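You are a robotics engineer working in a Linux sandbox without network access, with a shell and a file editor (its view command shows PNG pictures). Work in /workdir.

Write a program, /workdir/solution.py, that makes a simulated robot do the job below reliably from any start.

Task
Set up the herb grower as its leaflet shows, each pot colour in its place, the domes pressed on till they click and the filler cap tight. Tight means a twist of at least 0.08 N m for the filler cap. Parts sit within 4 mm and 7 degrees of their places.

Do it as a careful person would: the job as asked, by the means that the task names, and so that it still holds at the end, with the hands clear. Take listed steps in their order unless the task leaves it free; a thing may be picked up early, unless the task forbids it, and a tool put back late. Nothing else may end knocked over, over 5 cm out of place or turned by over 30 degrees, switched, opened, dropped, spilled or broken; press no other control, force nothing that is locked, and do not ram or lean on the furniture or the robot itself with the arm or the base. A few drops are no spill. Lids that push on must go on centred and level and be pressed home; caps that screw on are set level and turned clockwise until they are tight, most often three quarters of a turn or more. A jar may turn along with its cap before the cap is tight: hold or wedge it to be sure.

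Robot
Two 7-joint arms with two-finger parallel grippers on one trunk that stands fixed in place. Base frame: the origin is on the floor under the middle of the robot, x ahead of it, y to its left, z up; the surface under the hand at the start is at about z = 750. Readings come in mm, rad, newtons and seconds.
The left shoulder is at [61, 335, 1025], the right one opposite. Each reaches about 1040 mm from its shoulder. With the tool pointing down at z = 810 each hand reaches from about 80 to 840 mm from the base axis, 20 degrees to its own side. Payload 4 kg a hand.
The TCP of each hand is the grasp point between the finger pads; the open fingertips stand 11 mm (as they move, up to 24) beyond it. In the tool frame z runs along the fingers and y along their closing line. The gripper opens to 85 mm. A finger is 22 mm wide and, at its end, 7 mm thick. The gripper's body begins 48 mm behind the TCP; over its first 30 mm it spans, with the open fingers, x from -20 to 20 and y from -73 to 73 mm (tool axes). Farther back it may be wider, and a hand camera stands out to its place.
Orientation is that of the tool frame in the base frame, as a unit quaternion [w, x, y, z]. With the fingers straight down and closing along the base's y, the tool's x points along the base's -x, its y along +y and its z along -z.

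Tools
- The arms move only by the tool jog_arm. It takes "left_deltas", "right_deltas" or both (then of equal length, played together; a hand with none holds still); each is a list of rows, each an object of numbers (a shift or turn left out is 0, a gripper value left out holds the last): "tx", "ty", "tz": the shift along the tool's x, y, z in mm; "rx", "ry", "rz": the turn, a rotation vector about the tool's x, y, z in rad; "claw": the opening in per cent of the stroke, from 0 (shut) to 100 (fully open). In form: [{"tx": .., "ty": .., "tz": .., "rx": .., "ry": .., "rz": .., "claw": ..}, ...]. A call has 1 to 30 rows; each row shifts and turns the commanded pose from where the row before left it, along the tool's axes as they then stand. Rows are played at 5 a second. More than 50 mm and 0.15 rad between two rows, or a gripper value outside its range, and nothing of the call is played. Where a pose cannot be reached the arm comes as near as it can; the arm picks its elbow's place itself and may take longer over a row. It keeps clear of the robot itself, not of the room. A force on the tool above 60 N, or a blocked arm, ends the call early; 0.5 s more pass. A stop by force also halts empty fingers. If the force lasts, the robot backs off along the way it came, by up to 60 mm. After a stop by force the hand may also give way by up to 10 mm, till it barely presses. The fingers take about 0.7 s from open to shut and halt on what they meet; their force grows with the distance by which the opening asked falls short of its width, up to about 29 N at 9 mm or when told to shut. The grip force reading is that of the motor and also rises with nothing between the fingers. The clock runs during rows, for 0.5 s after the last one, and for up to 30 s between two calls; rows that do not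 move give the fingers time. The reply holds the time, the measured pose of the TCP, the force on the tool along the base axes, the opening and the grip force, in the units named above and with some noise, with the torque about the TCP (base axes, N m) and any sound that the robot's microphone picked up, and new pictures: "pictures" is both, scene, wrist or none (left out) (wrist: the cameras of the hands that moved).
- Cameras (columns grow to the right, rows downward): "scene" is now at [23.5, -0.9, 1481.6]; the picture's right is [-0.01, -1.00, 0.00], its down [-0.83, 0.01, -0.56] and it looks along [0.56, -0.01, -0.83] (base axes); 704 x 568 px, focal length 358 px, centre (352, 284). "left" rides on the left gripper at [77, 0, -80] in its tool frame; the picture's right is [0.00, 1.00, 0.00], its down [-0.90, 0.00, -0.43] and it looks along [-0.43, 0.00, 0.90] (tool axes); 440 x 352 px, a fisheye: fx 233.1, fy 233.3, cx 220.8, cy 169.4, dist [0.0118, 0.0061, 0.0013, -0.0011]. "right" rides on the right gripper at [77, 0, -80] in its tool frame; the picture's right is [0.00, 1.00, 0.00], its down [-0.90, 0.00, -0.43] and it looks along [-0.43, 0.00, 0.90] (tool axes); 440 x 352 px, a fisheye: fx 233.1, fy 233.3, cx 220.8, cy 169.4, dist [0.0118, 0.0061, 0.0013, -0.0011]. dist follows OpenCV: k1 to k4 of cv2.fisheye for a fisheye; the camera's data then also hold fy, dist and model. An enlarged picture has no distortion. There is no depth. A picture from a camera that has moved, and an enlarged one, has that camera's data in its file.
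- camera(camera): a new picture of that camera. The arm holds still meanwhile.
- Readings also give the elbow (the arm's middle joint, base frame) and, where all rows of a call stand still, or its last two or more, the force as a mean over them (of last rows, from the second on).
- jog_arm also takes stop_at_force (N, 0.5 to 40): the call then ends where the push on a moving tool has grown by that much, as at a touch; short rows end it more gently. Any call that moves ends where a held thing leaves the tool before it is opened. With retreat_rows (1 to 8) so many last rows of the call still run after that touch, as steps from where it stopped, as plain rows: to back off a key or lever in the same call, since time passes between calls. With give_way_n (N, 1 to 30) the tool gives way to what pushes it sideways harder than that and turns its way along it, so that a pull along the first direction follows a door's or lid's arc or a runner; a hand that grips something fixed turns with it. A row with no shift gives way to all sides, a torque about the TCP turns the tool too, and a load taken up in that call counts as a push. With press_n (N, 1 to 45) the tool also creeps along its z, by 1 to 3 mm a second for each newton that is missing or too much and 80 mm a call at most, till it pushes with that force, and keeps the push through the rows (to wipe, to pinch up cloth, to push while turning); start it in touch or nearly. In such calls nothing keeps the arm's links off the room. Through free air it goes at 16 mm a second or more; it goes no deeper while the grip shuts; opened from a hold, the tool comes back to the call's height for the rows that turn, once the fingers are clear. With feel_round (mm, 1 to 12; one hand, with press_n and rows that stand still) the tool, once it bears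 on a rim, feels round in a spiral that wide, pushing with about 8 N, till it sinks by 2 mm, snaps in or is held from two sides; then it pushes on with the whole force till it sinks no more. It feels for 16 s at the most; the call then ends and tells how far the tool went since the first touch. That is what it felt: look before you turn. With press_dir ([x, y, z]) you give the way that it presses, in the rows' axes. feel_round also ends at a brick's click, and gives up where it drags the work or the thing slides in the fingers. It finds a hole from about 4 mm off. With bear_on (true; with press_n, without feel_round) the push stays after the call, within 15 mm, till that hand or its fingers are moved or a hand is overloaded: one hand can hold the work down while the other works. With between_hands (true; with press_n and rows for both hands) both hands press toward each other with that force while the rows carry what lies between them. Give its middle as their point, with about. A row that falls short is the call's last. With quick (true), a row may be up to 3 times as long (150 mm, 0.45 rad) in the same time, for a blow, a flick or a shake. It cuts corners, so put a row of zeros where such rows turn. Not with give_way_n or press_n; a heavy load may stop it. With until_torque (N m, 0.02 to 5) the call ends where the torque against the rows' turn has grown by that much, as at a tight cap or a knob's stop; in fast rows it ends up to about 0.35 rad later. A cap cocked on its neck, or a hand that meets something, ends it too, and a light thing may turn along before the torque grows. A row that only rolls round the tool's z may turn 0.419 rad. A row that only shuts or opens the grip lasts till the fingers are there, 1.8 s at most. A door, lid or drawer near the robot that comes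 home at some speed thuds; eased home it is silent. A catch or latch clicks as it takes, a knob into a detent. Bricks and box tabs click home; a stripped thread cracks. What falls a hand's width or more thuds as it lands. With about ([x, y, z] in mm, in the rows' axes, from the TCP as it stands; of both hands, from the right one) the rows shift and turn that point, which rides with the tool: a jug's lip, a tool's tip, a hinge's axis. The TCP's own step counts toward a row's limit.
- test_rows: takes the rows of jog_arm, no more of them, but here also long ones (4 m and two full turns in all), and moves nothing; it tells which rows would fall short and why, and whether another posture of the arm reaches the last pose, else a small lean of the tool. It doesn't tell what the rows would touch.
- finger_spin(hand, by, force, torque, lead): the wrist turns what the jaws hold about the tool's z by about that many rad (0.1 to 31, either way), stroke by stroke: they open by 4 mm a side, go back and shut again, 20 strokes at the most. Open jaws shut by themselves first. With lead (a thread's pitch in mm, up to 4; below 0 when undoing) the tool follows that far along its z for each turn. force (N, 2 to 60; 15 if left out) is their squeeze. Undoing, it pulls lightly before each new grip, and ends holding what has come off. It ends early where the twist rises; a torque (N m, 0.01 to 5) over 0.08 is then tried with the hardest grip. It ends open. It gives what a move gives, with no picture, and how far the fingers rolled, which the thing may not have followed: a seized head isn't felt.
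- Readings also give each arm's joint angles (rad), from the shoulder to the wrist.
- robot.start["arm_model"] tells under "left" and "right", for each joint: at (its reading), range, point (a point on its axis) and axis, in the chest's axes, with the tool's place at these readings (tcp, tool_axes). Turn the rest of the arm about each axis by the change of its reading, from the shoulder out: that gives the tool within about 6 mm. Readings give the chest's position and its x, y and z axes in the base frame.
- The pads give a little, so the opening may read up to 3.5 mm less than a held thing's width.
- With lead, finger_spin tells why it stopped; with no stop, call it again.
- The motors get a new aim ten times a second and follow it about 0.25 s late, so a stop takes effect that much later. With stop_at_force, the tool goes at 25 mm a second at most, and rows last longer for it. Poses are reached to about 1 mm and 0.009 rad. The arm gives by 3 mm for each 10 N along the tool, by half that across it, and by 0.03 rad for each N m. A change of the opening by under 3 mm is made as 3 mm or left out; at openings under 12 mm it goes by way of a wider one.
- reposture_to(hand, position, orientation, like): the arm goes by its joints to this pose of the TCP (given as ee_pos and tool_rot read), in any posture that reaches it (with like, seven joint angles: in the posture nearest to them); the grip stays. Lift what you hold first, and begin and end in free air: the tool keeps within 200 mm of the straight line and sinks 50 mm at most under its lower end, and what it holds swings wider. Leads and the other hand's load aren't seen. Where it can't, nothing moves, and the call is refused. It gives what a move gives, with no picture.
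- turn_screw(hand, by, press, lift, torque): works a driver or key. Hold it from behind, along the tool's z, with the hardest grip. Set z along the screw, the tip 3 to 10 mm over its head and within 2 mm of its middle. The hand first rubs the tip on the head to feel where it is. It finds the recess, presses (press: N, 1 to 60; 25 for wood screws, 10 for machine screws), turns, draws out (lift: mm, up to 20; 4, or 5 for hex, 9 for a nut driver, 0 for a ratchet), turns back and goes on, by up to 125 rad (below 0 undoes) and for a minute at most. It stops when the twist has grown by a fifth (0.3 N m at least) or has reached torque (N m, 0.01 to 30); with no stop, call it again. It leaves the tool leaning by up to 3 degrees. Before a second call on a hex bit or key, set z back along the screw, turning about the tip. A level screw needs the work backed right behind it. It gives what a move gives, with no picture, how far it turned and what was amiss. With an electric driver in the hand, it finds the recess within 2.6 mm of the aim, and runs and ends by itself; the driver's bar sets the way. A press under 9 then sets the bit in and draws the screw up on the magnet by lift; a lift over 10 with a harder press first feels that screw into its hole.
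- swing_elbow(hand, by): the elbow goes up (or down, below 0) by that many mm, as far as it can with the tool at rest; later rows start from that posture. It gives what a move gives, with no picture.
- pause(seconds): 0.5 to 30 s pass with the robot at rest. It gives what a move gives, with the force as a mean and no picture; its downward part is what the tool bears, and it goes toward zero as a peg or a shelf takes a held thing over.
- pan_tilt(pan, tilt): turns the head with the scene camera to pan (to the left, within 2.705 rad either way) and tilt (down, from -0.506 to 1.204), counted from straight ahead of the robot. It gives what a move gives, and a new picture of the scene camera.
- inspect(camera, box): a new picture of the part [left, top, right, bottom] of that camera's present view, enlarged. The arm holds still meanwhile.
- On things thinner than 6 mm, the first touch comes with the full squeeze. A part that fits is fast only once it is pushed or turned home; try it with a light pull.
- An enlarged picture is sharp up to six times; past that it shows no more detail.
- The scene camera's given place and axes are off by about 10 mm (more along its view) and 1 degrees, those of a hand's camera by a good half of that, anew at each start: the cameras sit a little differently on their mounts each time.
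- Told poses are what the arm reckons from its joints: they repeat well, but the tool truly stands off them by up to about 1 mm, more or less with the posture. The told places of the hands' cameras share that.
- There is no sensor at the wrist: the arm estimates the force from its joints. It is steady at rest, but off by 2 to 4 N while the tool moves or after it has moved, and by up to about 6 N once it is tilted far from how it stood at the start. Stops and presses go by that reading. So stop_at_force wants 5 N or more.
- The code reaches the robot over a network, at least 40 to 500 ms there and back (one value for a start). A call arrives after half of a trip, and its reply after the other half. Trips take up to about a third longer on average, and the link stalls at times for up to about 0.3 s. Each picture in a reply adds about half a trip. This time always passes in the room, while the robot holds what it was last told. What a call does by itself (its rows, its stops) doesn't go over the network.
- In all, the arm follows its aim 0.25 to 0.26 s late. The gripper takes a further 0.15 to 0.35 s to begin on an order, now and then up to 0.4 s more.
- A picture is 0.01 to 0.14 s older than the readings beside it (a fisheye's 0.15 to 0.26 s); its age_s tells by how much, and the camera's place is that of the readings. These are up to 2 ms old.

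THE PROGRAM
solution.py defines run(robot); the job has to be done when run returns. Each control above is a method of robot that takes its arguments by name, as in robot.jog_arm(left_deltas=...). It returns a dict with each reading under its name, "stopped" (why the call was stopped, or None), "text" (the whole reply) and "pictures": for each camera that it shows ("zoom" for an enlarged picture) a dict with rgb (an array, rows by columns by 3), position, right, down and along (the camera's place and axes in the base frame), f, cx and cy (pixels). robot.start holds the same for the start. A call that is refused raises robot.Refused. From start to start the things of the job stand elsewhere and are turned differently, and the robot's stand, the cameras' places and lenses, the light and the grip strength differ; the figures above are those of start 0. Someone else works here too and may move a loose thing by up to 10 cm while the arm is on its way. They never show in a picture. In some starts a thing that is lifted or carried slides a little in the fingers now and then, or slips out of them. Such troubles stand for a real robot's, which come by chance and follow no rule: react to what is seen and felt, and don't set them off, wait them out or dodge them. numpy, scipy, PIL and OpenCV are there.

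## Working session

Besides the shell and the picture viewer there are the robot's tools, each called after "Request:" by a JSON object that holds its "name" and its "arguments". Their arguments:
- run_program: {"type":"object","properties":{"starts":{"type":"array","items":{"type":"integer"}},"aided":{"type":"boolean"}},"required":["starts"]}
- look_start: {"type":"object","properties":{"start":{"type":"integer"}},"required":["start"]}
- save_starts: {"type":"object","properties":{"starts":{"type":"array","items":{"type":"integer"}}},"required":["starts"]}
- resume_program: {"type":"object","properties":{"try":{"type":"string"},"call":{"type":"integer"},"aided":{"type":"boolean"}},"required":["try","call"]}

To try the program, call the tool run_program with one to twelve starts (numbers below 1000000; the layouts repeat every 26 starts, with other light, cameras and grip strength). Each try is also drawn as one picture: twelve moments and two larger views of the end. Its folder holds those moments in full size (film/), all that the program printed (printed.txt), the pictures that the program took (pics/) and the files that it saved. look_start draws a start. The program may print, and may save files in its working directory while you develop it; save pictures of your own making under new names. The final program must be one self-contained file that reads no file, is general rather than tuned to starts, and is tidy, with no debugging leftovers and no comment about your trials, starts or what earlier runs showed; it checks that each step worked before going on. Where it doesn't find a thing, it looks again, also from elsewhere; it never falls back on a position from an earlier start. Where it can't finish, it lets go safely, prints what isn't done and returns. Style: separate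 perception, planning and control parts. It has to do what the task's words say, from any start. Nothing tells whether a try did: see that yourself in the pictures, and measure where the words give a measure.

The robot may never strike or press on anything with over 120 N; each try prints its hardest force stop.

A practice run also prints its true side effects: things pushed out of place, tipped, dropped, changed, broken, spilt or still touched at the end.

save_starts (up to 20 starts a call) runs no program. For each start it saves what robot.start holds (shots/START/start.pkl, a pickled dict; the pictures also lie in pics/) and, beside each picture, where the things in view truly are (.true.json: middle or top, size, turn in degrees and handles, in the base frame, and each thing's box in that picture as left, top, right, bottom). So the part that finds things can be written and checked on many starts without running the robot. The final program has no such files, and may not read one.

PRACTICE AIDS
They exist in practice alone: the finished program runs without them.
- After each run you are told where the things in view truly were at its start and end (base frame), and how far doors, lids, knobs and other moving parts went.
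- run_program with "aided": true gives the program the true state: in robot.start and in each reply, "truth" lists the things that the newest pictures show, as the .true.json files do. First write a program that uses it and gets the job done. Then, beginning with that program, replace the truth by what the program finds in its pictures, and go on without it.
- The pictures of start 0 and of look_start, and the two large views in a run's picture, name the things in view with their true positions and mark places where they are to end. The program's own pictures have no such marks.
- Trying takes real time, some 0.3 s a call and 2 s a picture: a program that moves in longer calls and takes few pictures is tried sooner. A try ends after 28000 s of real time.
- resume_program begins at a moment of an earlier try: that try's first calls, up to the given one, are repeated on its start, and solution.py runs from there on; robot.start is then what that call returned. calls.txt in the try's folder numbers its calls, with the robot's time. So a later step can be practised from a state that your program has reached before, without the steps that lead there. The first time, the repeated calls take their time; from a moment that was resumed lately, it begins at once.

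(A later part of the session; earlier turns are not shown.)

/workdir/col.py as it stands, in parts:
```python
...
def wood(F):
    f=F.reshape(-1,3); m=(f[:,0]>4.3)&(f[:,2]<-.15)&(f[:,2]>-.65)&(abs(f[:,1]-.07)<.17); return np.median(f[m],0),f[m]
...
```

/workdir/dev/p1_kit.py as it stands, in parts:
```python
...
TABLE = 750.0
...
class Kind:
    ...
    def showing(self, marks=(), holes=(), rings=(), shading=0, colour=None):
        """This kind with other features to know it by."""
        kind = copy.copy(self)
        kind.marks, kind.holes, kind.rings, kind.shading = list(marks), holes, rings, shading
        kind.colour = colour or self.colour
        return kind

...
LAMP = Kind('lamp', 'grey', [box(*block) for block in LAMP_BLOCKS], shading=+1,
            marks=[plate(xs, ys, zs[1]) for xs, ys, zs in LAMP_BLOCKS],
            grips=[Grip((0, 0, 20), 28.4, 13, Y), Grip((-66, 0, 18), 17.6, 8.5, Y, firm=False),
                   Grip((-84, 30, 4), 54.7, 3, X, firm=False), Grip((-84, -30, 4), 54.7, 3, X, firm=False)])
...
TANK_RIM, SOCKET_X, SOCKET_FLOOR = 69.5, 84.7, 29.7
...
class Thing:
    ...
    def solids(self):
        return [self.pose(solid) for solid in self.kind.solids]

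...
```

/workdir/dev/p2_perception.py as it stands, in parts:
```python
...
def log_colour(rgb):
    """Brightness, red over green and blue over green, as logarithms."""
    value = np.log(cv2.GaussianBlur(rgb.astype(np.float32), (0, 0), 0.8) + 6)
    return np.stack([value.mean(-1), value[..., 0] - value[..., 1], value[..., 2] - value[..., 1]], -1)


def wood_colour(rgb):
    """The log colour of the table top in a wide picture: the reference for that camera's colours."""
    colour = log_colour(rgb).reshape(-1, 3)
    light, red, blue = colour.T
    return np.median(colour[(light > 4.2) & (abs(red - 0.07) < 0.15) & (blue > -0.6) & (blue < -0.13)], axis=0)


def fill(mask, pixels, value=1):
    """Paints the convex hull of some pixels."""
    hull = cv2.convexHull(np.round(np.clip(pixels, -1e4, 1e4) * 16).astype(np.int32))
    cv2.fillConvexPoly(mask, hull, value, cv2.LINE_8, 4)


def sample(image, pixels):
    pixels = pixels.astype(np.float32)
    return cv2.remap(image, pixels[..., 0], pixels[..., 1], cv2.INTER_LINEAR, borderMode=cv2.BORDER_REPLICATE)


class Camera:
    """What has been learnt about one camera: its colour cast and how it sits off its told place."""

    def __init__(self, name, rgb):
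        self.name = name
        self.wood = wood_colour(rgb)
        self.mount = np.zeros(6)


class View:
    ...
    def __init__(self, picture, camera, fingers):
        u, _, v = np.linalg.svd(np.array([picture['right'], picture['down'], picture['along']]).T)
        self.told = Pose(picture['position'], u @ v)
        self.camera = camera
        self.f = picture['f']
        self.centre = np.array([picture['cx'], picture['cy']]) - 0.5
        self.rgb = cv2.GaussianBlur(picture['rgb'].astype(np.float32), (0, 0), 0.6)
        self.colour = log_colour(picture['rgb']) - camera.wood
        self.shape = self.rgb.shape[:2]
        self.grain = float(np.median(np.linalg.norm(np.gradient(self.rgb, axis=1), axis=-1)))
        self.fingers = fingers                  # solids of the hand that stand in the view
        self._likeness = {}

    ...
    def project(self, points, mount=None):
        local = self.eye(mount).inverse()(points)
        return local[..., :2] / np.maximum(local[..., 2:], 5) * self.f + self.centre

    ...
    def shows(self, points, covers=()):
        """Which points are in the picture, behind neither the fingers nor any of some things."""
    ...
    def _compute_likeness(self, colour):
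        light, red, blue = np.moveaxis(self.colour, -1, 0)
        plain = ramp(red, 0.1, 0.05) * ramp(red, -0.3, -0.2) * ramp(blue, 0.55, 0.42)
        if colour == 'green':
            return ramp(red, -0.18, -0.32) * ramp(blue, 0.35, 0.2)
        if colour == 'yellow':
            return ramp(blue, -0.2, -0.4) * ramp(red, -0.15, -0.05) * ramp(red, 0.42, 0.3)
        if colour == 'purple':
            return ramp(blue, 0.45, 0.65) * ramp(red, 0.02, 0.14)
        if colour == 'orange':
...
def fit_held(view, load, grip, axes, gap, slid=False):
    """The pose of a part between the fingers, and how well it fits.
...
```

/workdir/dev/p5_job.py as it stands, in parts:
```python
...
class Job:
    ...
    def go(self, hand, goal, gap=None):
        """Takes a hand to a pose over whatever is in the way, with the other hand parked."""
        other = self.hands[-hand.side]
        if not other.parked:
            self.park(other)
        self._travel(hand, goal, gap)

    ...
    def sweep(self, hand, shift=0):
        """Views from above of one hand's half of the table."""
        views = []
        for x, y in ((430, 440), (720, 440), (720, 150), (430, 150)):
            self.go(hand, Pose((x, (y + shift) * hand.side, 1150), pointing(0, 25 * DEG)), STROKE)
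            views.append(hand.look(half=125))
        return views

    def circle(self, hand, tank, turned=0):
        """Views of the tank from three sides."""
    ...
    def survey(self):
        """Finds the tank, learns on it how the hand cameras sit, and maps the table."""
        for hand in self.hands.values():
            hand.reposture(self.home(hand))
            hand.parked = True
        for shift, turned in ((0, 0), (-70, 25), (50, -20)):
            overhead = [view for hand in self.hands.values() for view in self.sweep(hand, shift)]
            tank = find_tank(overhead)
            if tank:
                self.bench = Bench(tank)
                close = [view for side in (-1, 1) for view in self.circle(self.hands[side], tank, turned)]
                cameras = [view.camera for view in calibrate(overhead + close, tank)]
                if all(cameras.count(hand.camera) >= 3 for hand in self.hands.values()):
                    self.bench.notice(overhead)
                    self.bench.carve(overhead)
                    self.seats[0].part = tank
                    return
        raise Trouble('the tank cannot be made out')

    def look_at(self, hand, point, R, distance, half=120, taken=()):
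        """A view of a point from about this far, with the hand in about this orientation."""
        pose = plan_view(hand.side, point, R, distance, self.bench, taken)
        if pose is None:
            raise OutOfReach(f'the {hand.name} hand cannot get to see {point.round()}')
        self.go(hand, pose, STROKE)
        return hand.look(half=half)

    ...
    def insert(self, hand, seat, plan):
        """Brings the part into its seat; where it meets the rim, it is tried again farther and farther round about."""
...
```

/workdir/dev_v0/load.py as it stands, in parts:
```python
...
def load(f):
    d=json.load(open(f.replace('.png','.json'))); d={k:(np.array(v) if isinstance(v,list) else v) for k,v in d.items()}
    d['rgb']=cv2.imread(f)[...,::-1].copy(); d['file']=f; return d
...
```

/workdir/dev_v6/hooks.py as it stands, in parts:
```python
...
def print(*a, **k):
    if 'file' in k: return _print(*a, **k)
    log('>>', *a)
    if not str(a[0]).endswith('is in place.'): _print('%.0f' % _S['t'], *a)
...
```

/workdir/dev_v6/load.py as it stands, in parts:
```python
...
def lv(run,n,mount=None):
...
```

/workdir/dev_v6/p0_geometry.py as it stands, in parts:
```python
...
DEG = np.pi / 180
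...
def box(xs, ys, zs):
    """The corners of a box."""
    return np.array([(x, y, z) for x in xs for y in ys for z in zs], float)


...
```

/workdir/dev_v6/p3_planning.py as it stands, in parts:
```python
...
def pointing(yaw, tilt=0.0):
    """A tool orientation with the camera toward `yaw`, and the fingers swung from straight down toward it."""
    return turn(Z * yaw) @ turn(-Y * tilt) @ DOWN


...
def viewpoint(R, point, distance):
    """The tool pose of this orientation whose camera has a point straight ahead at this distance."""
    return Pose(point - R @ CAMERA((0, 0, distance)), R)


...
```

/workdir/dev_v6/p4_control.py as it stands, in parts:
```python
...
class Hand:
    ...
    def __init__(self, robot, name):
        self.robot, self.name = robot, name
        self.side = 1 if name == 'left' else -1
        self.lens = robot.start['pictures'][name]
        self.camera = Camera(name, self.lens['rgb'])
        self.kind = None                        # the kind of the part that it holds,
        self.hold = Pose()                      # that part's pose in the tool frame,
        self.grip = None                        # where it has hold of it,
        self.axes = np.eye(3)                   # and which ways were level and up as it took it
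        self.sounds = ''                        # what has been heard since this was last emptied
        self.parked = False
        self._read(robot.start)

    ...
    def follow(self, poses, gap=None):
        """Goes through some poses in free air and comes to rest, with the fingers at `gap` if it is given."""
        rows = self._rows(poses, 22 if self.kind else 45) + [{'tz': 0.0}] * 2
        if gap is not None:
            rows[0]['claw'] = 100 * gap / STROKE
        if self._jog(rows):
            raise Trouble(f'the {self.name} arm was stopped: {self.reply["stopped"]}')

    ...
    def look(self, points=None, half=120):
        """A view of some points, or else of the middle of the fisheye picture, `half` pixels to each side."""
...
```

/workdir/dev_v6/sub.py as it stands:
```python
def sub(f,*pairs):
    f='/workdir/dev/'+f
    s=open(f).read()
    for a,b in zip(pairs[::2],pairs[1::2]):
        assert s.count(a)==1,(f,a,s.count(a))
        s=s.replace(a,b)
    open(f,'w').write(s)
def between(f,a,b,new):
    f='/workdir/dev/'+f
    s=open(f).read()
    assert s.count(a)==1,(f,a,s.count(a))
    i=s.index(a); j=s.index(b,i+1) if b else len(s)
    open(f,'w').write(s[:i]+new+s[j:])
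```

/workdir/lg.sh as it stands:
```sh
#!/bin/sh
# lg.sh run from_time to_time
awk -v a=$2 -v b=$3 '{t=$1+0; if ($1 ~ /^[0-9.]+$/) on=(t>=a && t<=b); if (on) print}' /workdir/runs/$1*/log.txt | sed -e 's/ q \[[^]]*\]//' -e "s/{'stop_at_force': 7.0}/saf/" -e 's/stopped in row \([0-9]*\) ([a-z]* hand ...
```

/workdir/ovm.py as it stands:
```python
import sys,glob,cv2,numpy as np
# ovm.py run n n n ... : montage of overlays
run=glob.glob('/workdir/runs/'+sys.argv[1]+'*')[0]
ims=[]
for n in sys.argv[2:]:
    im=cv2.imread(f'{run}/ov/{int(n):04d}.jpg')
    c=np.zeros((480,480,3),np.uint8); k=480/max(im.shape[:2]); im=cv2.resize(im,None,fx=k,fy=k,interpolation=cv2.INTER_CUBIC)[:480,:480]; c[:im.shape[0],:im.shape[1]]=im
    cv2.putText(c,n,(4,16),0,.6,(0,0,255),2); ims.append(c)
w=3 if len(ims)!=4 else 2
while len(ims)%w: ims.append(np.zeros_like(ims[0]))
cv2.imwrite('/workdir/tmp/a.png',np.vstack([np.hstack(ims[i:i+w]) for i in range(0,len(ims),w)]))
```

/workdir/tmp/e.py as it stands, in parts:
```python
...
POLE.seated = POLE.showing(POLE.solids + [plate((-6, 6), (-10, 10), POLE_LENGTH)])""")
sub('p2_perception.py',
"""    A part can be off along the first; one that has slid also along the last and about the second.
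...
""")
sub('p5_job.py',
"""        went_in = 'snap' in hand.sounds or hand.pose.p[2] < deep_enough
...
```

```bash
cd /workdir; ./lg.sh 021_start54 1205 1300 190 | head -50; python3 ovm.py 021_start54 768 801; cp tmp/a.png tmp/b.png; python3 ovm.py 021_start52 734 741 748; python3 -c "
import cv2,numpy as np
cv2.imwrite('tmp/a.png',np.vstack([cv2.imread('tmp/b.png'),cv2.imread('tmp/a.png')]))"
```

```text
1205.3 #741 l 1 [498.6 294.4 774.3] yaw -90 tilt 55 F [0.8, 1.6, 5.0] g 19.8 
1211.8 #743 l 29 [ 632.8 -92.6 1007.7] yaw 179 tilt -35 F [-1.5, 0.0, 1.7] g 19.8 
1211.8 fit 744 lamp pole q 0.94 moved [-0.5 -0.2 0. ] [-0.3 0.6 -0. ] true-err [-0.1 0.5 0.5] tilt 179 yaw 89.0
1211.8 fit 744 lamp pole q 0.94 moved [-0.5 -0.2 0. ] [-0.3 0.6 -0. ] true-err [-0.1 0.5 0.5] tilt 179 yaw 89.0
1211.8 fit 744 tank q 0.92 moved [-1.1 0.1 -0. ] [ 0. 0. -0.] 
1211.8 fit 744 tank q 0.92 moved [-0.1 -0. 0. ] [ 0. 0. -0.] 
1213.2 #745 l 3 [632.1 -92.2 988.9] yaw 179 tilt -35 F [-1.5, 1.4, 1.9] g 19.8 
1215.0 #746 l 6 {'stop_at_force': 7} [632. -92.8 977.8] yaw 179 tilt -35 F [-0.2, -0.4, 3.2] g 19.8 
1217.8 #747 l 11 {'stop_at_force': 7} [631.8 -92.9 942. ] yaw 179 tilt -35 F [-1.0, 1.1, 8.9] g 19.8 
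1219.4 #748 l 5 {'press_n': 12} [631.6 -93.1 941.9] yaw 179 tilt -36 F [-1.2, 1.5, 12.0] g 19.8 
1220.5 #749 l 3 [631.6 -93.3 942. ] yaw 179 tilt -36 F [-0.8, -0.2, 8.0] g 19.8 
1222.1 #750 l 1 [631.6 -93.3 941.9] yaw 179 tilt -36 F [-0.9, -0.7, 1.2] g 30.7 
1223.3 #751 l 3 [632. -93.1 982.1] yaw 179 tilt -35 F [0.5, 1.8, 2.2] g 30.7 
1227.8 #753 l 19 [ 650.7 6.4 1067.5] yaw -90 tilt 55 F [0.5, 2.7, 1.7] g 84.8 
1227.8 fit 754 pot deck q 0.95 moved [-0.3 0.2 -0. ] [ 0. -0. -0.] true-err [-1.6 -0.1 -0. ] tilt 0 yaw -91.0
1227.8 fit 754 lamp pole q 0.91 moved [ 0.9 -0.9 -1. ] [0.5 0. 0.6] true-err [-0. 0.5 -1.3] tilt 180 yaw 89.0
1227.8 fit 754 lamp pole q 0.88 moved [ 0.5 -0.6 -0. ] [0.4 0.3 0.2] true-err [-0.4 0.7 -0.3] tilt 180 yaw 89.0
1227.8 >> The lamp pole is in place.
1227.8 == state 754 before lamp 20
1227.8 plan lamp [ 689.8 -330.3 765.9] 0.3s cost 3.8 side -1 pick [ 733.6 -331.5 783. ] yaw 178 tilt -30 gap 54 drop 0.0 -> seat [644.3 -93.8 972.7] yaw 179 tilt -30
1232.2 #756 l 16 [ 418.5 519.5 1081.4] yaw 0 tilt 10 F [0.8, 1.3, 2.0] g 84.8 
1237.5 #758 r 23 [ 650.2 -307.1 943.9] yaw 150 tilt 0 F [0.1, 1.3, -1.2] g 84.8 
1237.5 notice [759] 0.4s lamp [ 689.2 -331. 765.9] 0.96
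1237.5 plan lamp [ 689.2 -331. 765.9] 0.1s cost 3.8 side -1 pick [ 733. -332.3 783. ] yaw 178 tilt -30 gap 54 drop 0.0 -> seat [644.3 -93.8 972.7] yaw 179 tilt -30
1240.6 #761 r 9 [ 733.7 -333. 822.9] yaw 178 tilt -30 F [1.3, -0.2, 0.3] g 54.7 
1240.6 fit 762 lamp q 0.79 moved [-0.1 0.2 -0. ] [-0. -0. 0.1] true-err [-0.9 0.2 -0.1] tilt 0 yaw -92.0
1243.5 #763 r 11 {'stop_at_force': 7} [ 733.6 -331.7 782.7] yaw 178 tilt -30 F [-0.3, -0.8, 1.0] g 54.7 
1244.9 #764 r 1 [ 733.5 -331.7 782.7] yaw 178 tilt -30 F [-0.2, -0.6, 1.8] g 28.5 
1251.6 #766 r 30 [ 667.9 -95.3 1021.6] yaw 179 tilt -30 F [0.7, -0.4, -1.0] g 28.5 
1252.8 #767 r 3 [ 688.9 -95.1 1025. ] yaw 179 tilt -30 F [-0.4, 1.4, 0.5] g 28.5 
1252.8 fit 768 lamp q 0.60 moved [-0.1 -0.1 0.2] [0.1 0.1 0.1] true-err [-0.6 0.3 -0.3] tilt 0 yaw -90.0
1252.8 fit 768 lamp q 0.78 moved [-0.1 -0.1 0.3] [-0.2 -0.2 0.1] true-err [-0.6 0.3 0.4] tilt 0 yaw -90.0
1252.8 fit 768 lamp pole q 0.00 moved [0. 0. 0.] [0. 0. 0.] true-err [-0.4 0.7 -0.3] tilt 180 yaw 89.0
1252.8 fit 768 lamp pole q 0.00 moved [0. 0. 0.] [0. 0. 0.] true-err [-0.4 0.7 -0.3] tilt 180 yaw 89.0
1252.8 >> Putting the lamp back: the place for the lamp is not where it was.
1259.9 #770 r 30 [ 734.2 -331.1 797.9] yaw 178 tilt -30 F [-0.1, 0.4, -1.3] g 28.5 
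1260.9 #771 r 2 [ 733.9 -331.3 798.1] yaw 178 tilt -30 F [0.1, 0.4, -1.3] g 28.5 
1263.4 #772 r 10 {'stop_at_force': 7} [ 733.8 -332.5 782.6] yaw 178 tilt -30 F [-0.9, 0.8, 0.6] g 28.5 TOUCH10 
1264.6 #773 r 1 [ 733.7 -332.6 782.6] yaw 178 tilt -30 F [0.0, 0.3, 0.3] g 39.7 
1265.8 #774 r 3 [ 733.3 -331.9 822.6] yaw 178 tilt -30 F [-0.7, 0.5, 0.5] g 39.7 
1272.3 #776 r 29 [ 470.3 -91.2 1046.8] yaw 0 tilt 40 F [0.6, -0.9, 0.9] g 85.1 
1272.3 fit 777 pot deck q 0.98 moved [ 1.5 0.4 -0. ] [-0. 0. -0.] true-err [-0.1 0.4 -0. ] tilt 0 yaw -91.0
1272.3 fit 777 pot deck q 0.98 moved [ 1.6 0.4 -0. ] [-0. 0. -0.] true-err [-0.1 0.4 -0. ] tilt 0 yaw -91.0
1272.3 fit 777 pot deck q 0.99 moved [ 0.1 0. -1. ] [0. 0. 0.] true-err [ 0. 0.4 -1. ] tilt 0 yaw -91.0
1272.3 plan lamp [ 689.5 -331.3 766. ] 0.2s cost 4.4 side -1 pick [ 731.3 -332.4 782.2] yaw -2 tilt 40 gap 54 drop 0.0 -> seat [643.8 -93.3 971.9] yaw -1 tilt 40
1277.3 #779 r 10 [ 655. -331.4 945.9] yaw -0 tilt 25 F [-0.1, -0.5, 0.2] g 85.1 
1277.3 notice [780] 0.4s lamp [ 690.8 -330.7 766. ] 0.95
1277.3 plan lamp [ 690.8 -330.7 766. ] 1.9s cost 1.3 side -1 pick [ 672.9 -330.3 785.4] yaw -1 tilt 10 gap 44 drop 0.0 -> STOP [ 682.1 -370.8 785.3] yaw 0 tilt 10
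1281.3 #782 r 5 [ 672.4 -329.3 821.3] yaw -1 tilt 10 F [-0.1, -0.6, -0.5] g 44.2 
1281.3 fit 783 lamp q 0.92 moved [ 0.2 -0.6 -0. ] [ 0. -0. -0.1] true-err [1. 0.7 0. ] tilt 0 yaw -92.0
```

View /workdir/tmp/a.png

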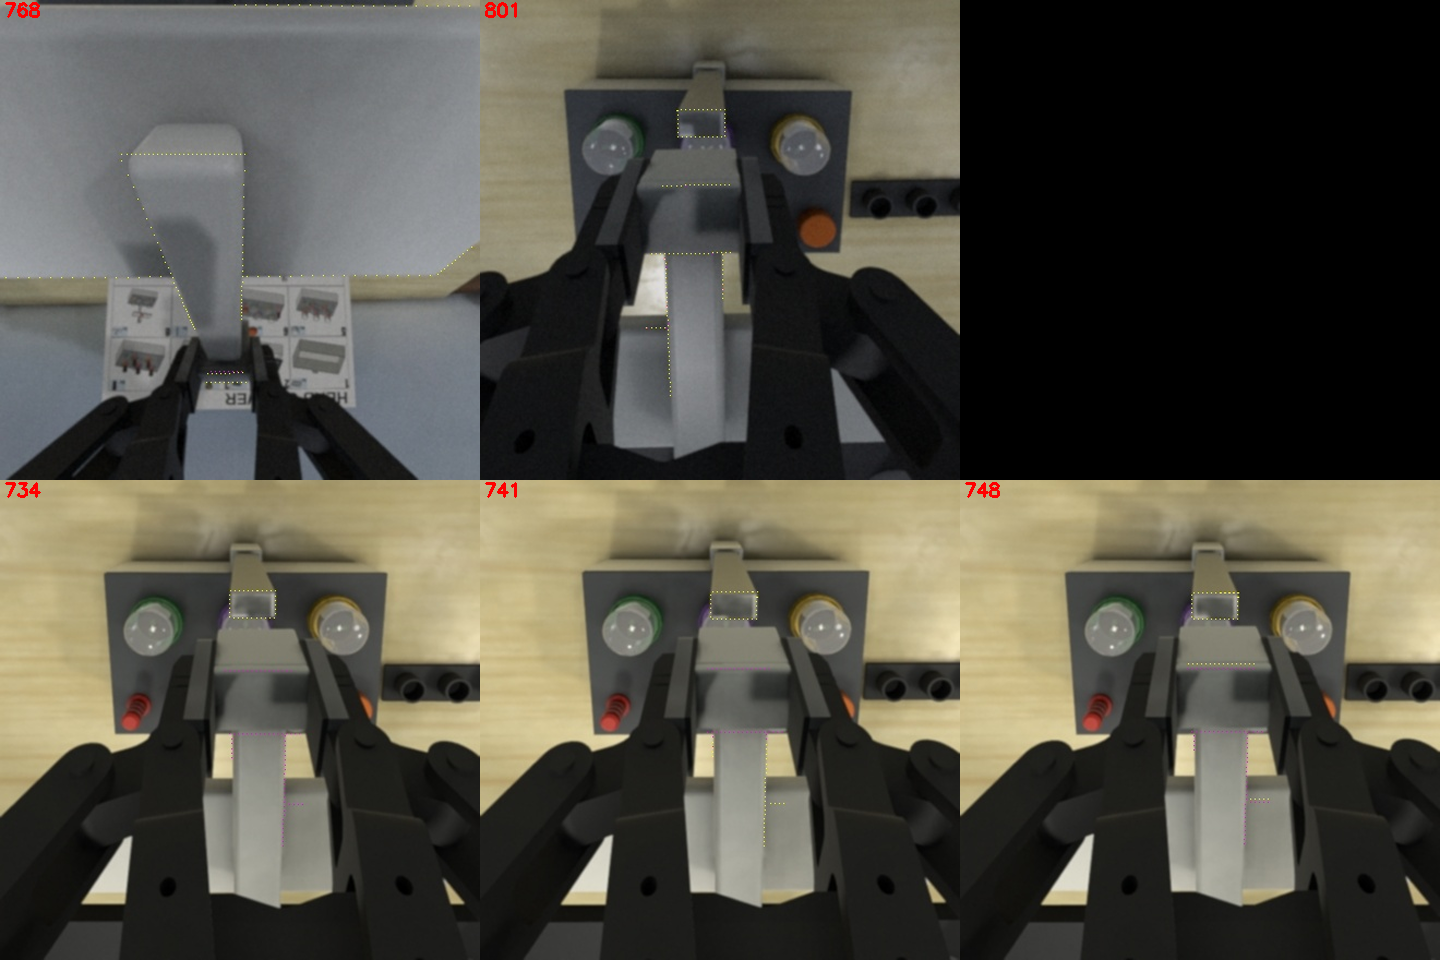

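```bash
cd /workdir; t=$(awk '/== state/&&/before lamp 20/{print $1}' runs/021_start52/log.txt); ./lg.sh 021_start52 $t 2000 170 | head -60
```

```text
1228.7 #720 l 19 [ 650.9 57.9 1067.6] yaw -90 tilt 55 F [1.1, -1.7, 1.3] g 85.0 
1228.7 fit 721 pot deck q 0.86 moved [ 0.1 -0.5 0. ] [-0. 0. -0.2] true-err [ 0.2 -1.5 -0. ] tilt 0 yaw -90.0
1228.7 fit 721 lamp pole q 0.81 moved [-0.2 0.7 -0.1] [0.3 0.3 0.1] true-err [-0.3 -0.7 -0.5] tilt 180 yaw 90.0
1228.7 fit 721 lamp pole q 0.83 moved [ 0.2 0.1 -0. ] [-0.1 0.1 0.1] true-err [ 0.1 -1.3 -0.3] tilt 180 yaw 90.0
1228.7 >> The lamp pole is in place.
1228.7 == state 721 before lamp 20
1228.7 plan lamp [ 642.4 -292. 765.9] 0.3s cost 3.0 side -1 pick [ 689.5 -291.7 782.7] yaw 0 tilt 15 gap 54 drop 0.0 -> seat [646.7 -41.2 972.3] yaw 0 tilt 15
1233.1 #723 l 16 [ 420.4 521.3 1082. ] yaw -0 tilt 10 F [-0.2, -1.6, 0.4] g 85.0 
1235.8 #725 r 10 [ 643.4 -294.5 949. ] yaw -0 tilt 15 F [0.5, 1.9, -1.1] g 85.0 
1235.8 notice [726] 0.4s lamp [ 642.5 -292.6 765.9] 0.96; rack [ 505.2 -337.1 762.5] 0.92
1235.8 plan lamp [ 642.5 -292.6 765.9] 0.2s cost 3.0 side -1 pick [ 689.5 -292.3 782.7] yaw 0 tilt 15 gap 54 drop 0.0 -> seat [646.7 -41.2 972.3] yaw 0 tilt 15
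1238.3 #728 r 6 [ 688.6 -292.4 821.6] yaw 0 tilt 15 F [0.4, 1.9, 0.4] g 53.8 
1238.3 fit 729 lamp q 0.76 moved [-0.1 -0.1 0. ] [ 0. 0. -0.] true-err [ 0.4 -0.7 -0.1] tilt 0 yaw -90.0
1241.0 #730 r 10 {'stop_at_force': 7} [ 690.6 -291.9 783.4] yaw 0 tilt 15 F [-0.2, 2.1, -0.1] g 53.8 
1242.7 #731 r 1 [ 690.4 -291.9 783.2] yaw 0 tilt 15 F [0.0, 1.9, -0.1] g 28.9 
1249.2 #733 r 29 [ 631.8 -40.8 1025.1] yaw 0 tilt 15 F [0.4, 0.1, -1.0] g 28.5 
1249.2 fit 734 lamp q 0.58 moved [-0.5 0.4 -0. ] [-0. -0. -0.2] true-err [-1.3 0.1 3.9] tilt 4 yaw -90.0
1249.2 fit 734 lamp q 0.67 moved [-0.2 0.1 0. ] [-0. -0.1 -0.1] true-err [-2.1 -0.1 2.2] tilt 4 yaw -90.0
1249.2 fit 734 lamp pole q 0.91 moved [-0.4 0.4 -0. ] [-0. -0. -0.] true-err [-0.4 -0.3 -0.3] tilt 180 yaw 90.0
1249.2 fit 734 lamp pole q 0.94 moved [-0.1 0. -0.2] [-0. -0. -0.] true-err [-0.4 -0.3 -0.5] tilt 180 yaw 90.0
1251.0 #735 r 4 [ 647.5 -41.1 1008.6] yaw 0 tilt 15 F [0.3, -0.2, -2.5] g 28.5 
1253.0 #736 r 7 {'stop_at_force': 7} [ 649.3 -40.3 1004.1] yaw -0 tilt 15 F [-0.5, 1.1, -0.7] g 28.5 TOUCH7 
1254.6 #737 r 5 {'press_n': 10} [ 649.5 -39.9 1003.8] yaw -0 tilt 16 F [-0.4, 0.3, 8.8] g 28.5 
1255.8 #738 r 3 [ 649.4 -40.2 1004. ] yaw -0 tilt 15 F [-0.4, 1.2, 3.7] g 28.5 
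1257.2 #740 r 4 [ 633. -40.6 1022.4] yaw 0 tilt 15 F [0.4, 0.0, -1.1] g 28.5 
1257.2 fit 741 lamp q 0.57 moved [-0.3 0.2 0. ] [-0. 0. -0.2] true-err [-1. 0.5 4.4] tilt 4 yaw -90.0
1257.2 fit 741 lamp q 0.58 moved [0. 0.1 0.4] [-0. 0.1 -0.1] true-err [-1.2 0.4 4.3] tilt 4 yaw -90.0
1257.2 fit 741 lamp pole q 0.76 moved [-0.2 1. -0. ] [-0. -0. -0.] true-err [-0.1 -0.3 -0.3] tilt 180 yaw 90.0
1257.2 fit 741 lamp pole q 0.73 moved [0. 0.1 0. ] [-0. -0. -0.] true-err [-0.1 -0.3 -0.3] tilt 180 yaw 90.0
1259.0 #742 r 4 [ 648.8 -40.3 1007.3] yaw 0 tilt 15 F [-0.5, 0.4, -0.4] g 28.5 
1261.0 #743 r 6 {'stop_at_force': 7} [ 648. -40.4 1004.1] yaw 0 tilt 15 F [0.6, 1.8, 0.9] g 28.5 TOUCH6 
1262.5 #744 r 5 {'press_n': 10} [ 648.6 -40. 1003.9] yaw 0 tilt 15 F [-0.3, 1.2, 9.4] g 28.5 
1263.7 #745 r 3 [ 647.9 -40.5 1003.9] yaw 0 tilt 15 F [-1.2, 0.5, 3.3] g 28.5 
1265.2 #747 r 4 [ 633.5 -40.8 1023.5] yaw 0 tilt 15 F [0.8, -0.5, -2.9] g 28.5 
1265.2 fit 748 lamp q 0.82 moved [-0.1 0.2 -0. ] [ 0. -0. -0.1] true-err [-1.5 0.7 4.2] tilt 4 yaw -90.0
1265.2 fit 748 lamp q 0.88 moved [0.5 0.1 0.4] [-0. 0.5 -0.1] true-err [-0.9 0.5 3.5] tilt 4 yaw -90.0
1265.2 fit 748 lamp pole q 0.85 moved [-0.5 0.6 -0. ] [-0. -0. -0.] true-err [-0.1 -0.3 -0.3] tilt 180 yaw 90.0
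1265.2 fit 748 lamp pole q 0.88 moved [-0.1 0. -0.3] [-0. -0. -0.] true-err [-0.2 -0.2 -0.6] tilt 180 yaw 90.0
1266.9 #749 r 4 [ 647. -40.5 1008.3] yaw 1 tilt 15 F [-1.3, 0.0, -1.0] g 28.5 
1268.7 #750 r 6 {'stop_at_force': 7} [646.4 -40.5 996.5] yaw 0 tilt 15 F [0.1, 0.6, 0.3] g 28.5 
1270.2 #751 r 8 {'stop_at_force': 7} [647.2 -40.5 990.7] yaw 0 tilt 15 F [-0.7, -0.7, -0.3] g 28.5 TOUCH5 
1271.8 #752 r 10 {'stop_at_force': 7} [647.2 -40.4 989.7] yaw 1 tilt 15 F [-1.1, -0.9, 0.1] g 28.5 TOUCH5 
1273.4 #753 r 5 {'press_n': 10} [647.9 -40.7 988.7] yaw 1 tilt 15 F [-1.5, -0.4, 7.0] g 28.5 
1274.6 #754 r 3 [ 647.1 -40.9 1001. ] yaw 1 tilt 15 F [-1.3, -0.4, 0.1] g 28.5 
1275.7 #755 r 3 [ 650.3 -40.3 1007.5] yaw 0 tilt 15 F [-0.3, -0.5, -1.3] g 28.5 
1277.5 #756 r 6 {'stop_at_force': 7} [649.5 -40.9 998.4] yaw 0 tilt 15 F [-1.7, 0.2, 3.8] g 28.5 
1279.2 #757 r 8 {'stop_at_force': 7} [648.8 -39.7 987.1] yaw 1 tilt 15 F [-2.9, 1.8, 1.5] g 28.5 TOUCH6 
1280.9 #758 r 9 {'stop_at_force': 7} [651. -40.1 986.1] yaw 0 tilt 15 F [-1.5, 1.1, 1.9] g 28.5 TOUCH6 
1282.5 #759 r 5 {'press_n': 10} [651.8 -40.8 985.2] yaw 0 tilt 15 F [-1.5, 1.4, 8.1] g 28.5 
1283.8 #760 r 4 [ 651.3 -41.2 1000.8] yaw 1 tilt 15 F [-1.3, 1.6, -3.3] g 28.5 
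1285.0 #761 r 3 [ 648.4 -41.2 1009.4] yaw 0 tilt 15 F [-1.1, 0.0, -2.1] g 28.5 
1287.0 #762 r 7 {'stop_at_force': 7} [647.8 -41.9 996.2] yaw 1 tilt 15 F [-2.1, -1.9, 0.3] g 28.5 
1289.4 #763 r 8 {'stop_at_force': 7} [647.4 -41.3 975.3] yaw 1 tilt 14 F [0.0, -0.5, 1.5] g 28.5 TOUCH8 
1291.0 #764 r 5 {'press_n': 10} [647.7 -41.1 975.1] yaw 1 tilt 15 F [-0.9, -0.5, 9.3] g 28.5 
1292.2 #765 r 3 [647.7 -41.4 975.2] yaw 0 tilt 15 F [-1.0, -1.2, 6.8] g 28.5 
1294.2 #766 r 1 [647.3 -41.5 975.2] yaw 0 tilt 14 F [1.3, -1.2, -0.1] g 40.2 
1295.4 #767 r 3 [ 647.6 -41.6 1015.4] yaw 0 tilt 14 F [0.8, -0.2, 0.7] g 40.2 
1297.0 #769 r 5 [ 588.7 -41.2 1097. ] yaw 0 tilt 15 F [0.2, 0.2, -1.1] g 85.0 
1297.0 fit 770 pot deck q 0.99 moved [-0.4 -0.2 -0. ] [0. 0. 0.1] true-err [-0.3 -0.7 -0. ] tilt 0 yaw -90.0
1297.0 fit 770 lamp q 0.74 moved [-0. -1.5 -1.8] [ 0.8 2.1 -0.4] true-err [ 3.1 -0.9 -2.1] tilt 2 yaw -90.0
```

```bash
cd /workdir; cat dev/sub.py; cat > t43.py <<'EOF'
exec(open('dev/load.py').read())
import os
if not os.path.exists('tmp/lampviews.pkl'):
    L=[]
    for run in sorted(glob.glob('runs/0[12][0-9]_start*')):
        if run<'runs/015': continue
        N=[int(f[-8:-4]) for f in sorted(glob.glob(f'{run}/views/*.pkl'))]
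        for n in N[-14:]:
            d=pickle.load(open(f'{run}/views/{n:04d}.pkl','rb'))
            if d['load'] and d['load'][0][0]=='lamp' and d['truth']: L.append((run,n))
    pickle.dump(L,open('tmp/lampviews.pkl','wb'))
L=pickle.load(open('tmp/lampviews.pkl','rb'))
def hold(v,kind):
    LAMP.held=kind
    up=v.load.pose.R[:,2]; y=v.tool.R[:,1]; axes=np.c_[np.cross(y,up),y,up]
    known=v,v.load,LAMP.grips[0],axes,28.5
    return fit_held(*known),fit_held(*known,slid=True)
sets={'old':LAMP.showing(LAMP.marks),'block':LAMP.showing(LAMP.marks+[LAMP.solids[2]]),'all':LAMP.showing(LAMP.marks+LAMP.solids)}
ims=[]
for run,n in L:
    v=lv(run,n); T=[t for t in v.truth if t['name'].endswith('lamp') or t['name']=='lamp']
    if not T: print(run,n,[t['name'] for t in v.truth if 'lamp' in t['name']]); continue
    t=T[0]; s='%s %d tilt %d cam %d |'%(run[5:],n,t['tilt'],np.sign(v.tool.R[0,0]))
    for name,k in sets.items():
        for pose,q in hold(v,k):
            e=pose(LAMP.middle)-t['centre']
            s+=' q%.2f p%4.1f e%4.1f,%4.1f'%(q,np.degrees(np.arcsin(pose.R[2,0])),e[0],e[2])
        s+=' |'
    print(s)
EOF
python3 t43.py
```

```text
def sub(f,*pairs):
    f='/workdir/dev/'+f
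    s=open(f).read()
    for a,b in zip(pairs[::2],pairs[1::2]):
        assert s.count(a)==1,(f,a,s.count(a))
        s=s.replace(a,b)
    open(f,'w').write(s)
def between(f,a,b,new):
    f='/workdir/dev/'+f
    s=open(f).read()
    assert s.count(a)==1,(f,a,s.count(a))
    i=s.index(a); j=s.index(b,i+1) if b else len(s)
    open(f,'w').write(s[:i]+new+s[j:])
015_start1 540 tilt 0 cam 1 | q0.95 p 0.1 e 1.2,-0.1 q0.93 p 0.2 e 1.3,-0.1 | q0.93 p 0.2 e 1.3,-0.1 q0.96 p 0.8 e 1.5,-0.5 | q0.90 p 0.2 e 1.3,-0.1 q0.93 p 0.8 e 1.5,-0.5 |
015_start3 469 tilt 0 cam 1 | q0.65 p-0.4 e 0.8, 0.4 q0.61 p 0.7 e 0.7,-1.6 | q0.80 p-0.4 e 1.7, 0.4 q0.55 p 1.0 e 0.4,-3.4 | q0.79 p-0.4 e 1.7, 0.4 q0.57 p 0.9 e 0.8,-2.0 |
015_start9 507 tilt 0 cam 1 | q0.90 p-0.2 e 0.0, 0.5 q0.90 p-0.4 e-0.1, 0.6 | q0.75 p-0.1 e 0.1, 0.5 q0.86 p 0.8 e 0.9, 0.4 | q0.74 p-0.1 e 0.1, 0.5 q0.87 p 0.6 e 1.1, 0.9 |
017_start47 571 tilt 1 cam 1 | q0.86 p-0.5 e 0.2,-0.3 q0.89 p-1.4 e-0.0, 0.5 | q0.90 p-0.5 e 0.3,-0.3 q0.63 p-0.3 e 0.1,-2.4 | q0.87 p-0.5 e 0.3,-0.3 q0.86 p-0.4 e 0.3,-0.1 |
019_start26 496 tilt 0 cam 1 | q0.83 p 0.0 e 1.0,-0.2 q0.89 p-1.0 e 1.2, 1.8 | q0.88 p 0.1 e 1.2,-0.3 q0.88 p 0.4 e 1.5, 0.1 | q0.86 p 0.1 e 1.2,-0.3 q0.88 p 0.5 e 1.5,-0.0 |
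019_start27 495 tilt 0 cam 1 | q0.98 p 0.1 e-0.2, 0.2 q0.96 p 0.4 e-0.2,-0.5 | q0.99 p 0.2 e-0.1, 0.2 q0.99 p 0.7 e-0.0,-0.4 | q0.99 p 0.2 e-0.1, 0.2 q0.99 p 0.7 e-0.0,-0.4 |
019_start28 520 tilt 0 cam -1 | q0.81 p-0.2 e-0.7,-0.0 q0.91 p 0.4 e-1.0, 0.0 | q0.82 p-0.2 e-0.7,-0.0 q0.91 p 0.4 e-1.0, 0.0 | q0.82 p-0.2 e-0.7,-0.0 q0.91 p 0.4 e-1.0, 0.0 |
019_start30 498 tilt 0 cam 1 | q0.93 p-0.3 e 0.8,-0.0 q0.92 p-0.3 e 0.9, 0.1 | q0.83 p-0.3 e 0.8,-0.0 q0.91 p-0.1 e 1.3, 0.6 | q0.80 p-0.3 e 0.8,-0.0 q0.89 p-0.1 e 1.3, 0.6 |
019_start31 511 tilt 0 cam 1 | q0.83 p 0.2 e-0.1,-1.0 q0.80 p 0.5 e-0.3,-2.2 | q0.75 p 0.2 e 0.3,-1.0 q0.89 p 0.9 e-0.1,-2.4 | q0.74 p 0.2 e 0.4,-1.0 q0.87 p 0.8 e-0.0,-2.1 |
019_start31 518 tilt 0 cam 1 | q0.86 p-0.5 e 0.4,-0.1 q0.67 p 0.1 e-0.2,-2.9 | q0.86 p-0.5 e 0.4,-0.2 q0.68 p 0.4 e 0.1,-2.9 | q0.85 p-0.5 e 0.4,-0.2 q0.87 p-0.1 e 0.9, 0.3 |
019_start35 563 tilt 0 cam 1 | q0.92 p-0.1 e 0.6, 0.2 q0.94 p 0.6 e 1.2, 0.1 | q0.81 p-0.1 e 0.7, 0.2 q0.94 p 0.7 e 1.2, 0.0 | q0.76 p-0.1 e 0.6, 0.2 q0.90 p 0.6 e 1.2,-0.0 |
019_start37 504 tilt 0 cam 1 | q0.76 p 0.1 e-0.1,-0.5 q0.79 p 0.3 e-0.2,-1.1 | q0.83 p 0.2 e 0.0,-0.5 q0.79 p 0.8 e 0.0,-1.3 | q0.82 p 0.2 e 0.0,-0.5 q0.79 p 0.7 e-0.0,-1.2 |
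019_start41 593 tilt 0 cam 1 | q0.83 p-0.3 e-0.2,-0.2 q0.89 p-0.5 e 0.7,-0.0 | q0.89 p-0.2 e 0.8,-0.2 q0.90 p-0.0 e 0.9,-0.2 | q0.86 p-0.2 e 0.8,-0.2 q0.88 p 0.1 e 0.9,-0.6 |
019_start42 495 tilt 0 cam -1 | q0.60 p 0.1 e-0.8,-0.4 q0.80 p 0.8 e-0.9, 0.1 | q0.60 p 0.0 e-0.8,-0.4 q0.80 p 0.8 e-0.9, 0.1 | q0.53 p 0.0 e-0.6,-0.4 q0.79 p 1.8 e-1.0, 0.3 |
019_start42 503 tilt 0 cam -1 | q0.65 p-0.0 e-0.7,-0.2 q0.81 p 0.4 e-0.8, 0.5 | q0.64 p-0.1 e-0.7,-0.2 q0.81 p 0.4 e-0.8, 0.5 | q0.52 p-0.1 e-0.7,-0.2 q0.70 p 0.8 e-0.6, 0.5 |
019_start44 637 tilt 0 cam 1 | q0.76 p-0.2 e 0.5,-0.5 q0.77 p-0.1 e 0.5,-1.0 | q0.84 p-0.2 e 0.6,-0.6 q0.80 p 0.4 e 0.4,-2.0 | q0.84 p-0.2 e 0.6,-0.6 q0.84 p 0.3 e 0.6,-1.1 |
019_start44 647 tilt 1 cam 1 | q0.93 p-0.4 e 0.4,-0.5 q0.93 p-0.4 e 0.3,-1.1 | q0.97 p-0.4 e 0.5,-0.6 q0.94 p 0.1 e 0.5,-1.3 | q0.97 p-0.4 e 0.5,-0.6 q0.94 p 0.1 e 0.5,-1.3 |
019_start44 654 tilt 1 cam 1 | q0.86 p-0.4 e 1.1, 0.0 q0.82 p-0.1 e 1.1,-0.6 | q0.90 p-0.4 e 1.2, 0.0 q0.86 p 0.2 e 1.2,-0.7 | q0.90 p-0.4 e 1.2, 0.0 q0.86 p 0.2 e 1.2,-0.7 |
019_start50 512 tilt 0 cam 1 | q0.93 p 0.4 e 0.4, 0.2 q0.92 p 0.4 e 0.4, 0.1 | q0.95 p 0.5 e 0.4, 0.2 q0.92 p 0.5 e 0.4, 0.0 | q0.95 p 0.5 e 0.4, 0.2 q0.92 p 0.5 e 0.4, 0.0 |
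020_start29 623 tilt 0 cam 1 | q0.89 p-0.0 e 0.6,-0.7 q0.92 p-0.4 e 0.7, 0.0 | q0.90 p 0.0 e 0.7,-0.7 q0.89 p 0.4 e 1.0,-0.4 | q0.90 p 0.0 e 0.7,-0.7 q0.93 p 0.3 e 1.1, 0.1 |
021_start52 734 tilt 4 cam 1 | q0.58 p-0.1 e-1.3, 3.9 q0.67 p 0.0 e-2.1, 2.2 | q0.64 p-0.1 e 1.0, 3.9 q0.88 p 1.5 e 1.3, 2.0 | q0.62 p-0.1 e 1.0, 3.9 q0.90 p 1.6 e 1.2, 1.7 |
021_start52 741 tilt 4 cam 1 | q0.57 p-0.3 e-1.0, 4.4 q0.58 p-0.5 e-1.2, 4.3 | q0.46 p-0.3 e-1.3, 4.4 q0.48 p-0.5 e-1.0, 4.6 | q0.40 p-0.3 e-1.3, 4.4 q0.56 p-1.3 e-1.2, 5.5 |
021_start52 748 tilt 4 cam 1 | q0.82 p 0.0 e-1.5, 4.2 q0.88 p-0.2 e-0.9, 3.4 | q0.59 p 0.1 e 0.8, 4.2 q0.71 p 3.2 e-0.7,-0.0 | q0.59 p 0.1 e 0.8, 4.2 q0.83 p 2.6 e 0.9, 1.8 |
021_start54 768 tilt 0 cam -1 | q0.60 p-0.6 e-0.6,-0.3 q0.78 p-0.3 e-0.6, 0.4 | q0.61 p-0.6 e-0.6,-0.3 q0.76 p-0.3 e-0.6, 0.4 | q0.61 p-0.6 e-0.6,-0.3 q0.76 p-0.3 e-0.6, 0.4 |
021_start54 801 tilt 0 cam 1 | q0.83 p-0.5 e 0.7, 0.2 q0.81 p-0.6 e 0.7, 0.2 | q0.73 p-0.5 e 0.8, 0.2 q0.87 p 0.8 e 1.1,-0.7 | q0.70 p-0.5 e 0.8, 0.2 q0.84 p 0.7 e 1.1,-0.7 |
021_start56 788 tilt 0 cam 1 | q0.92 p 0.0 e 1.7,-0.1 q0.94 p-0.2 e 1.1,-0.7 | q0.91 p 0.0 e 1.7,-0.1 q0.94 p 0.5 e 1.5,-1.0 | q0.89 p 0.1 e 1.7,-0.1 q0.92 p 0.4 e 2.0,-0.2 |
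021_start58 566 tilt 0 cam 1 | q0.85 p-0.1 e-0.1,-0.5 q0.81 p 0.8 e 0.3,-1.0 | q0.82 p 0.0 e-0.0,-0.6 q0.82 p 0.7 e 0.1,-1.3 | q0.77 p-0.0 e-0.1,-0.6 q0.82 p 0.7 e 0.3,-0.8 |
```

```bash
cd /workdir; cat > /tmp/e1.py <<'EOF'
import sys; sys.path.insert(0,'dev')
from sub import *
between('p2_perception.py','def wood_colour(rgb):','def fill(','')
sub('p2_perception.py',
'''    def __init__(self, name, rgb):
        self.name = name
        self.wood = wood_colour(rgb)
        self.mount = np.zeros(6)
''','''    def __init__(self, name):
        self.name = name
        self.wood = np.zeros(3)                 # the table top's log colour, the reference for all other colours
        self.mount = np.zeros(6)

    def learn_wood(self, views):
        """Takes the commonest colour of the near part of the table in some views for that of the wood."""
        spots = box(np.arange(380, 780, 6), np.arange(-450, 451, 6), (TABLE,))
        colours = np.vstack([sample(view.colour, view.project(spots)[None])[0, view.shows(spots)] for view in views])
        alike = np.all(abs(colours - np.median(colours, axis=0)) < (0.45, 0.1, 0.12), axis=1)
        self.wood = np.median(colours[alike], axis=0) + (0.03, 0, 0)
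''',
"log_colour(picture['rgb']) - camera.wood","log_colour(picture['rgb'])",
"np.moveaxis(self.colour, -1, 0)","np.moveaxis(self.colour - self.camera.wood, -1, 0)")
sub('p4_control.py',"Camera(name, self.lens['rgb'])","Camera(name)",
"        if gap is not None:\n            rows[0]","        if gap is not None and not self.kind:\n            rows[0]",
"with the fingers at `gap` if it is given.","with empty fingers at `gap` if it is given.")
sub('p5_job.py',
'''            overhead = [view for hand in self.hands.values() for view in self.sweep(hand, shift)]
''','''            overhead = []
            for hand in self.hands.values():
                views = self.sweep(hand, shift)
                hand.camera.learn_wood(views)
                overhead += views
''',
'''        views = []
        for yaw, tilt, distance in ((-75, 5, 230), (-10, 40, 210), (60, 10, 230)):
            R = pointing((yaw + turned) * hand.side * DEG, tilt * DEG)
            self.go(hand, viewpoint(R, tank.pose((0, 0, TANK_RIM)), distance))
            views.append(hand.look(half=150))
        return views
''','''        views, middle = [], tank.pose((0, 0, TANK_RIM))
        for yaw, tilt, distance in ((-75, 5, 230), (-10, 40, 210), (60, 10, 230)):
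            R = pointing((yaw + turned) * hand.side * DEG, tilt * DEG)
            try:
                self.go(hand, viewpoint(R, middle, distance))
                views.append(hand.look(half=150))
            except OutOfReach:
                views.append(self.look_at(hand, middle, R, distance, 150, views))
        return views
''')
EOF
python3 /tmp/e1.py; grep -n "wood_colour\|\.colour\b" dev/*.py t17.py | grep -v "kind.colour\|self.colour" | head; cat t17.py; cat dev/x_drop.py
```

```text
dev/p2_perception.py:40:        colours = np.vstack([sample(view.colour, view.project(spots)[None])[0, view.shows(spots)] for view in views])
exec(open('/workdir/dev/load.py').read())
import zlib
def state(run,n):
    d=pickle.loads(zlib.decompress(open(glob.glob(f'/workdir/runs/{run}*/states/{n:04d}.z')[0],'rb').read()))
    T=lambda L:[Thing(KN[n],Pose(p,R),q) for n,p,R,q in L]
    built=T(d['built']); b=Bench(built[0]); b.built=built; b.loose=T(d['loose']); b.clutter=d['clutter']
    S=leaflet()
    for s,t in zip(S,built): s.part=t
    return b,S,S[len(built)]
def tl(p):
    c=turn_onto(p.R[:,2],-Z)@p.R[:,0]
    return '%s yaw %.0f tilt %.0f'%(p.p.round(1),np.degrees(bearing(c)),np.degrees(np.arcsin(p.R[2,0])))
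def chain(b,thing,seat):
    put=False
    for i in range(4):
        t0=time.time(); p=plan_part(thing,seat,b,put,[])
        if p is None: print('NONE %.1fs'%(time.time()-t0)); return
        end=p.seat.pose@p.symmetry
        print('  %.1fs cost %.1f side %d grip %s gap %.0f pick %s -> %s %s tilt %.0f'%(time.time()-t0,p.cost,p.side,p.grip.point,p.gap,tl(p.pick),'seat' if p.seat is seat else 'STOP',tl(end@thing.pose.inverse()@p.pick),np.degrees(angle_between(end.R[:,2],Z))))
        if p.seat is seat: return
        thing.pose=end; put=True
if __name__=='__main__':
    b,S,seat=state('015_start21',253)
    chain(b,b.parts(PLUG)[0],seat)
    for n,rest in ((89,1),(89,2)):
        b,S,seat=state('015_start21',n); t=b.parts(seat.kind)[0]; t.pose=resting(t.kind,t.kind.rests[rest],1.0,(430,250),TABLE); print(t.kind.name,rest); chain(b,t,seat)
    for R in (lying(0),turn(Y*np.pi)):
        b,S,seat=state('015_start1',sorted(int(f[-6:-2]) for f in glob.glob('runs/015_start1/states/*'))[11]); t=b.parts(seat.kind)[0]; t.pose=resting(t.kind,R,1.0,(430,250),TABLE); print(t.kind.name); chain(b,t,seat)

# ---- dev only: let go of some parts over the deck, to practise the recovery
_D = dict(todo=None)
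_follow = Hand.follow
def _f(s, poses, gap=None):
    J = _S['job']
    if J.bench and _D['todo'] is None:
        rng = _D['rng'] = np.random.default_rng(int(abs(s.robot.start['left_ee_pos'][0] * 10 + s.robot.start['right_ee_pos'][1] * 1000)) + SEED)
        mode = rng.integers(3)
        _D['todo'] = set([2 + rng.integers(5)] * int(mode == 0) + [7 + rng.integers(5)] * int(mode <= 1) + [12 + rng.integers(5), 17 + rng.integers(2)])
        log('DROPS', sorted(_D['todo']))
    index = next((i for i, seat in enumerate(J.seats) if not seat.part), None)
    if s.kind and _D['todo'] and index in _D['todo'] and len(poses) > 5 and length((poses[-1].p - J.seats[index].pose.p)[:2]) < 70:
        P = s._paced(poses, 22, .13)
        inside = [i for i, p in enumerate(P) if np.all(abs(J.bench.tank.pose.inverse()((p @ s.hold)(s.kind.middle))[:2]) < (85, 130))]
        if inside:
            _D['todo'].discard(index)
            i = max(3, _D['rng'].choice(inside[:max(1, len(inside) - 2)]))
            rows = s._rows(P[:i + 1]); rows[-2]['claw'] = 100 * (s.grip.width + 12) / STROKE
            name, s.kind = s.kind.name, None
            log('FORCED DROP of', name, 'at', J.bench.tank.pose.inverse()(P[i].p).round())
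            s._jog(rows + [{'tz': 0.0}] * 3); s.set_gap(0)
            raise Slipped(f'the {name} left the fingers')
    return _follow(s, poses, gap)
Hand.follow = _f
_spot = Bench.spot_on_deck
def _sp(s, views, kind):
    r = _spot(s, views, kind); log('    spot', [v.n for v in views], kind.name, r and r.middle.round(1), [(t['name'], t['centre'], t['tilt']) for t in views[-1].truth or [] if kind.name.split()[-1] in t['name'] and 'centre' in t and t['centre'][2] > 800])
    for v in views: cv2.imwrite('ov/%04d.jpg' % v.n, draw(v, [(r, (255, 0, 255))] if r else []))
    return r
Bench.spot_on_deck = _sp
SEED = 0
```

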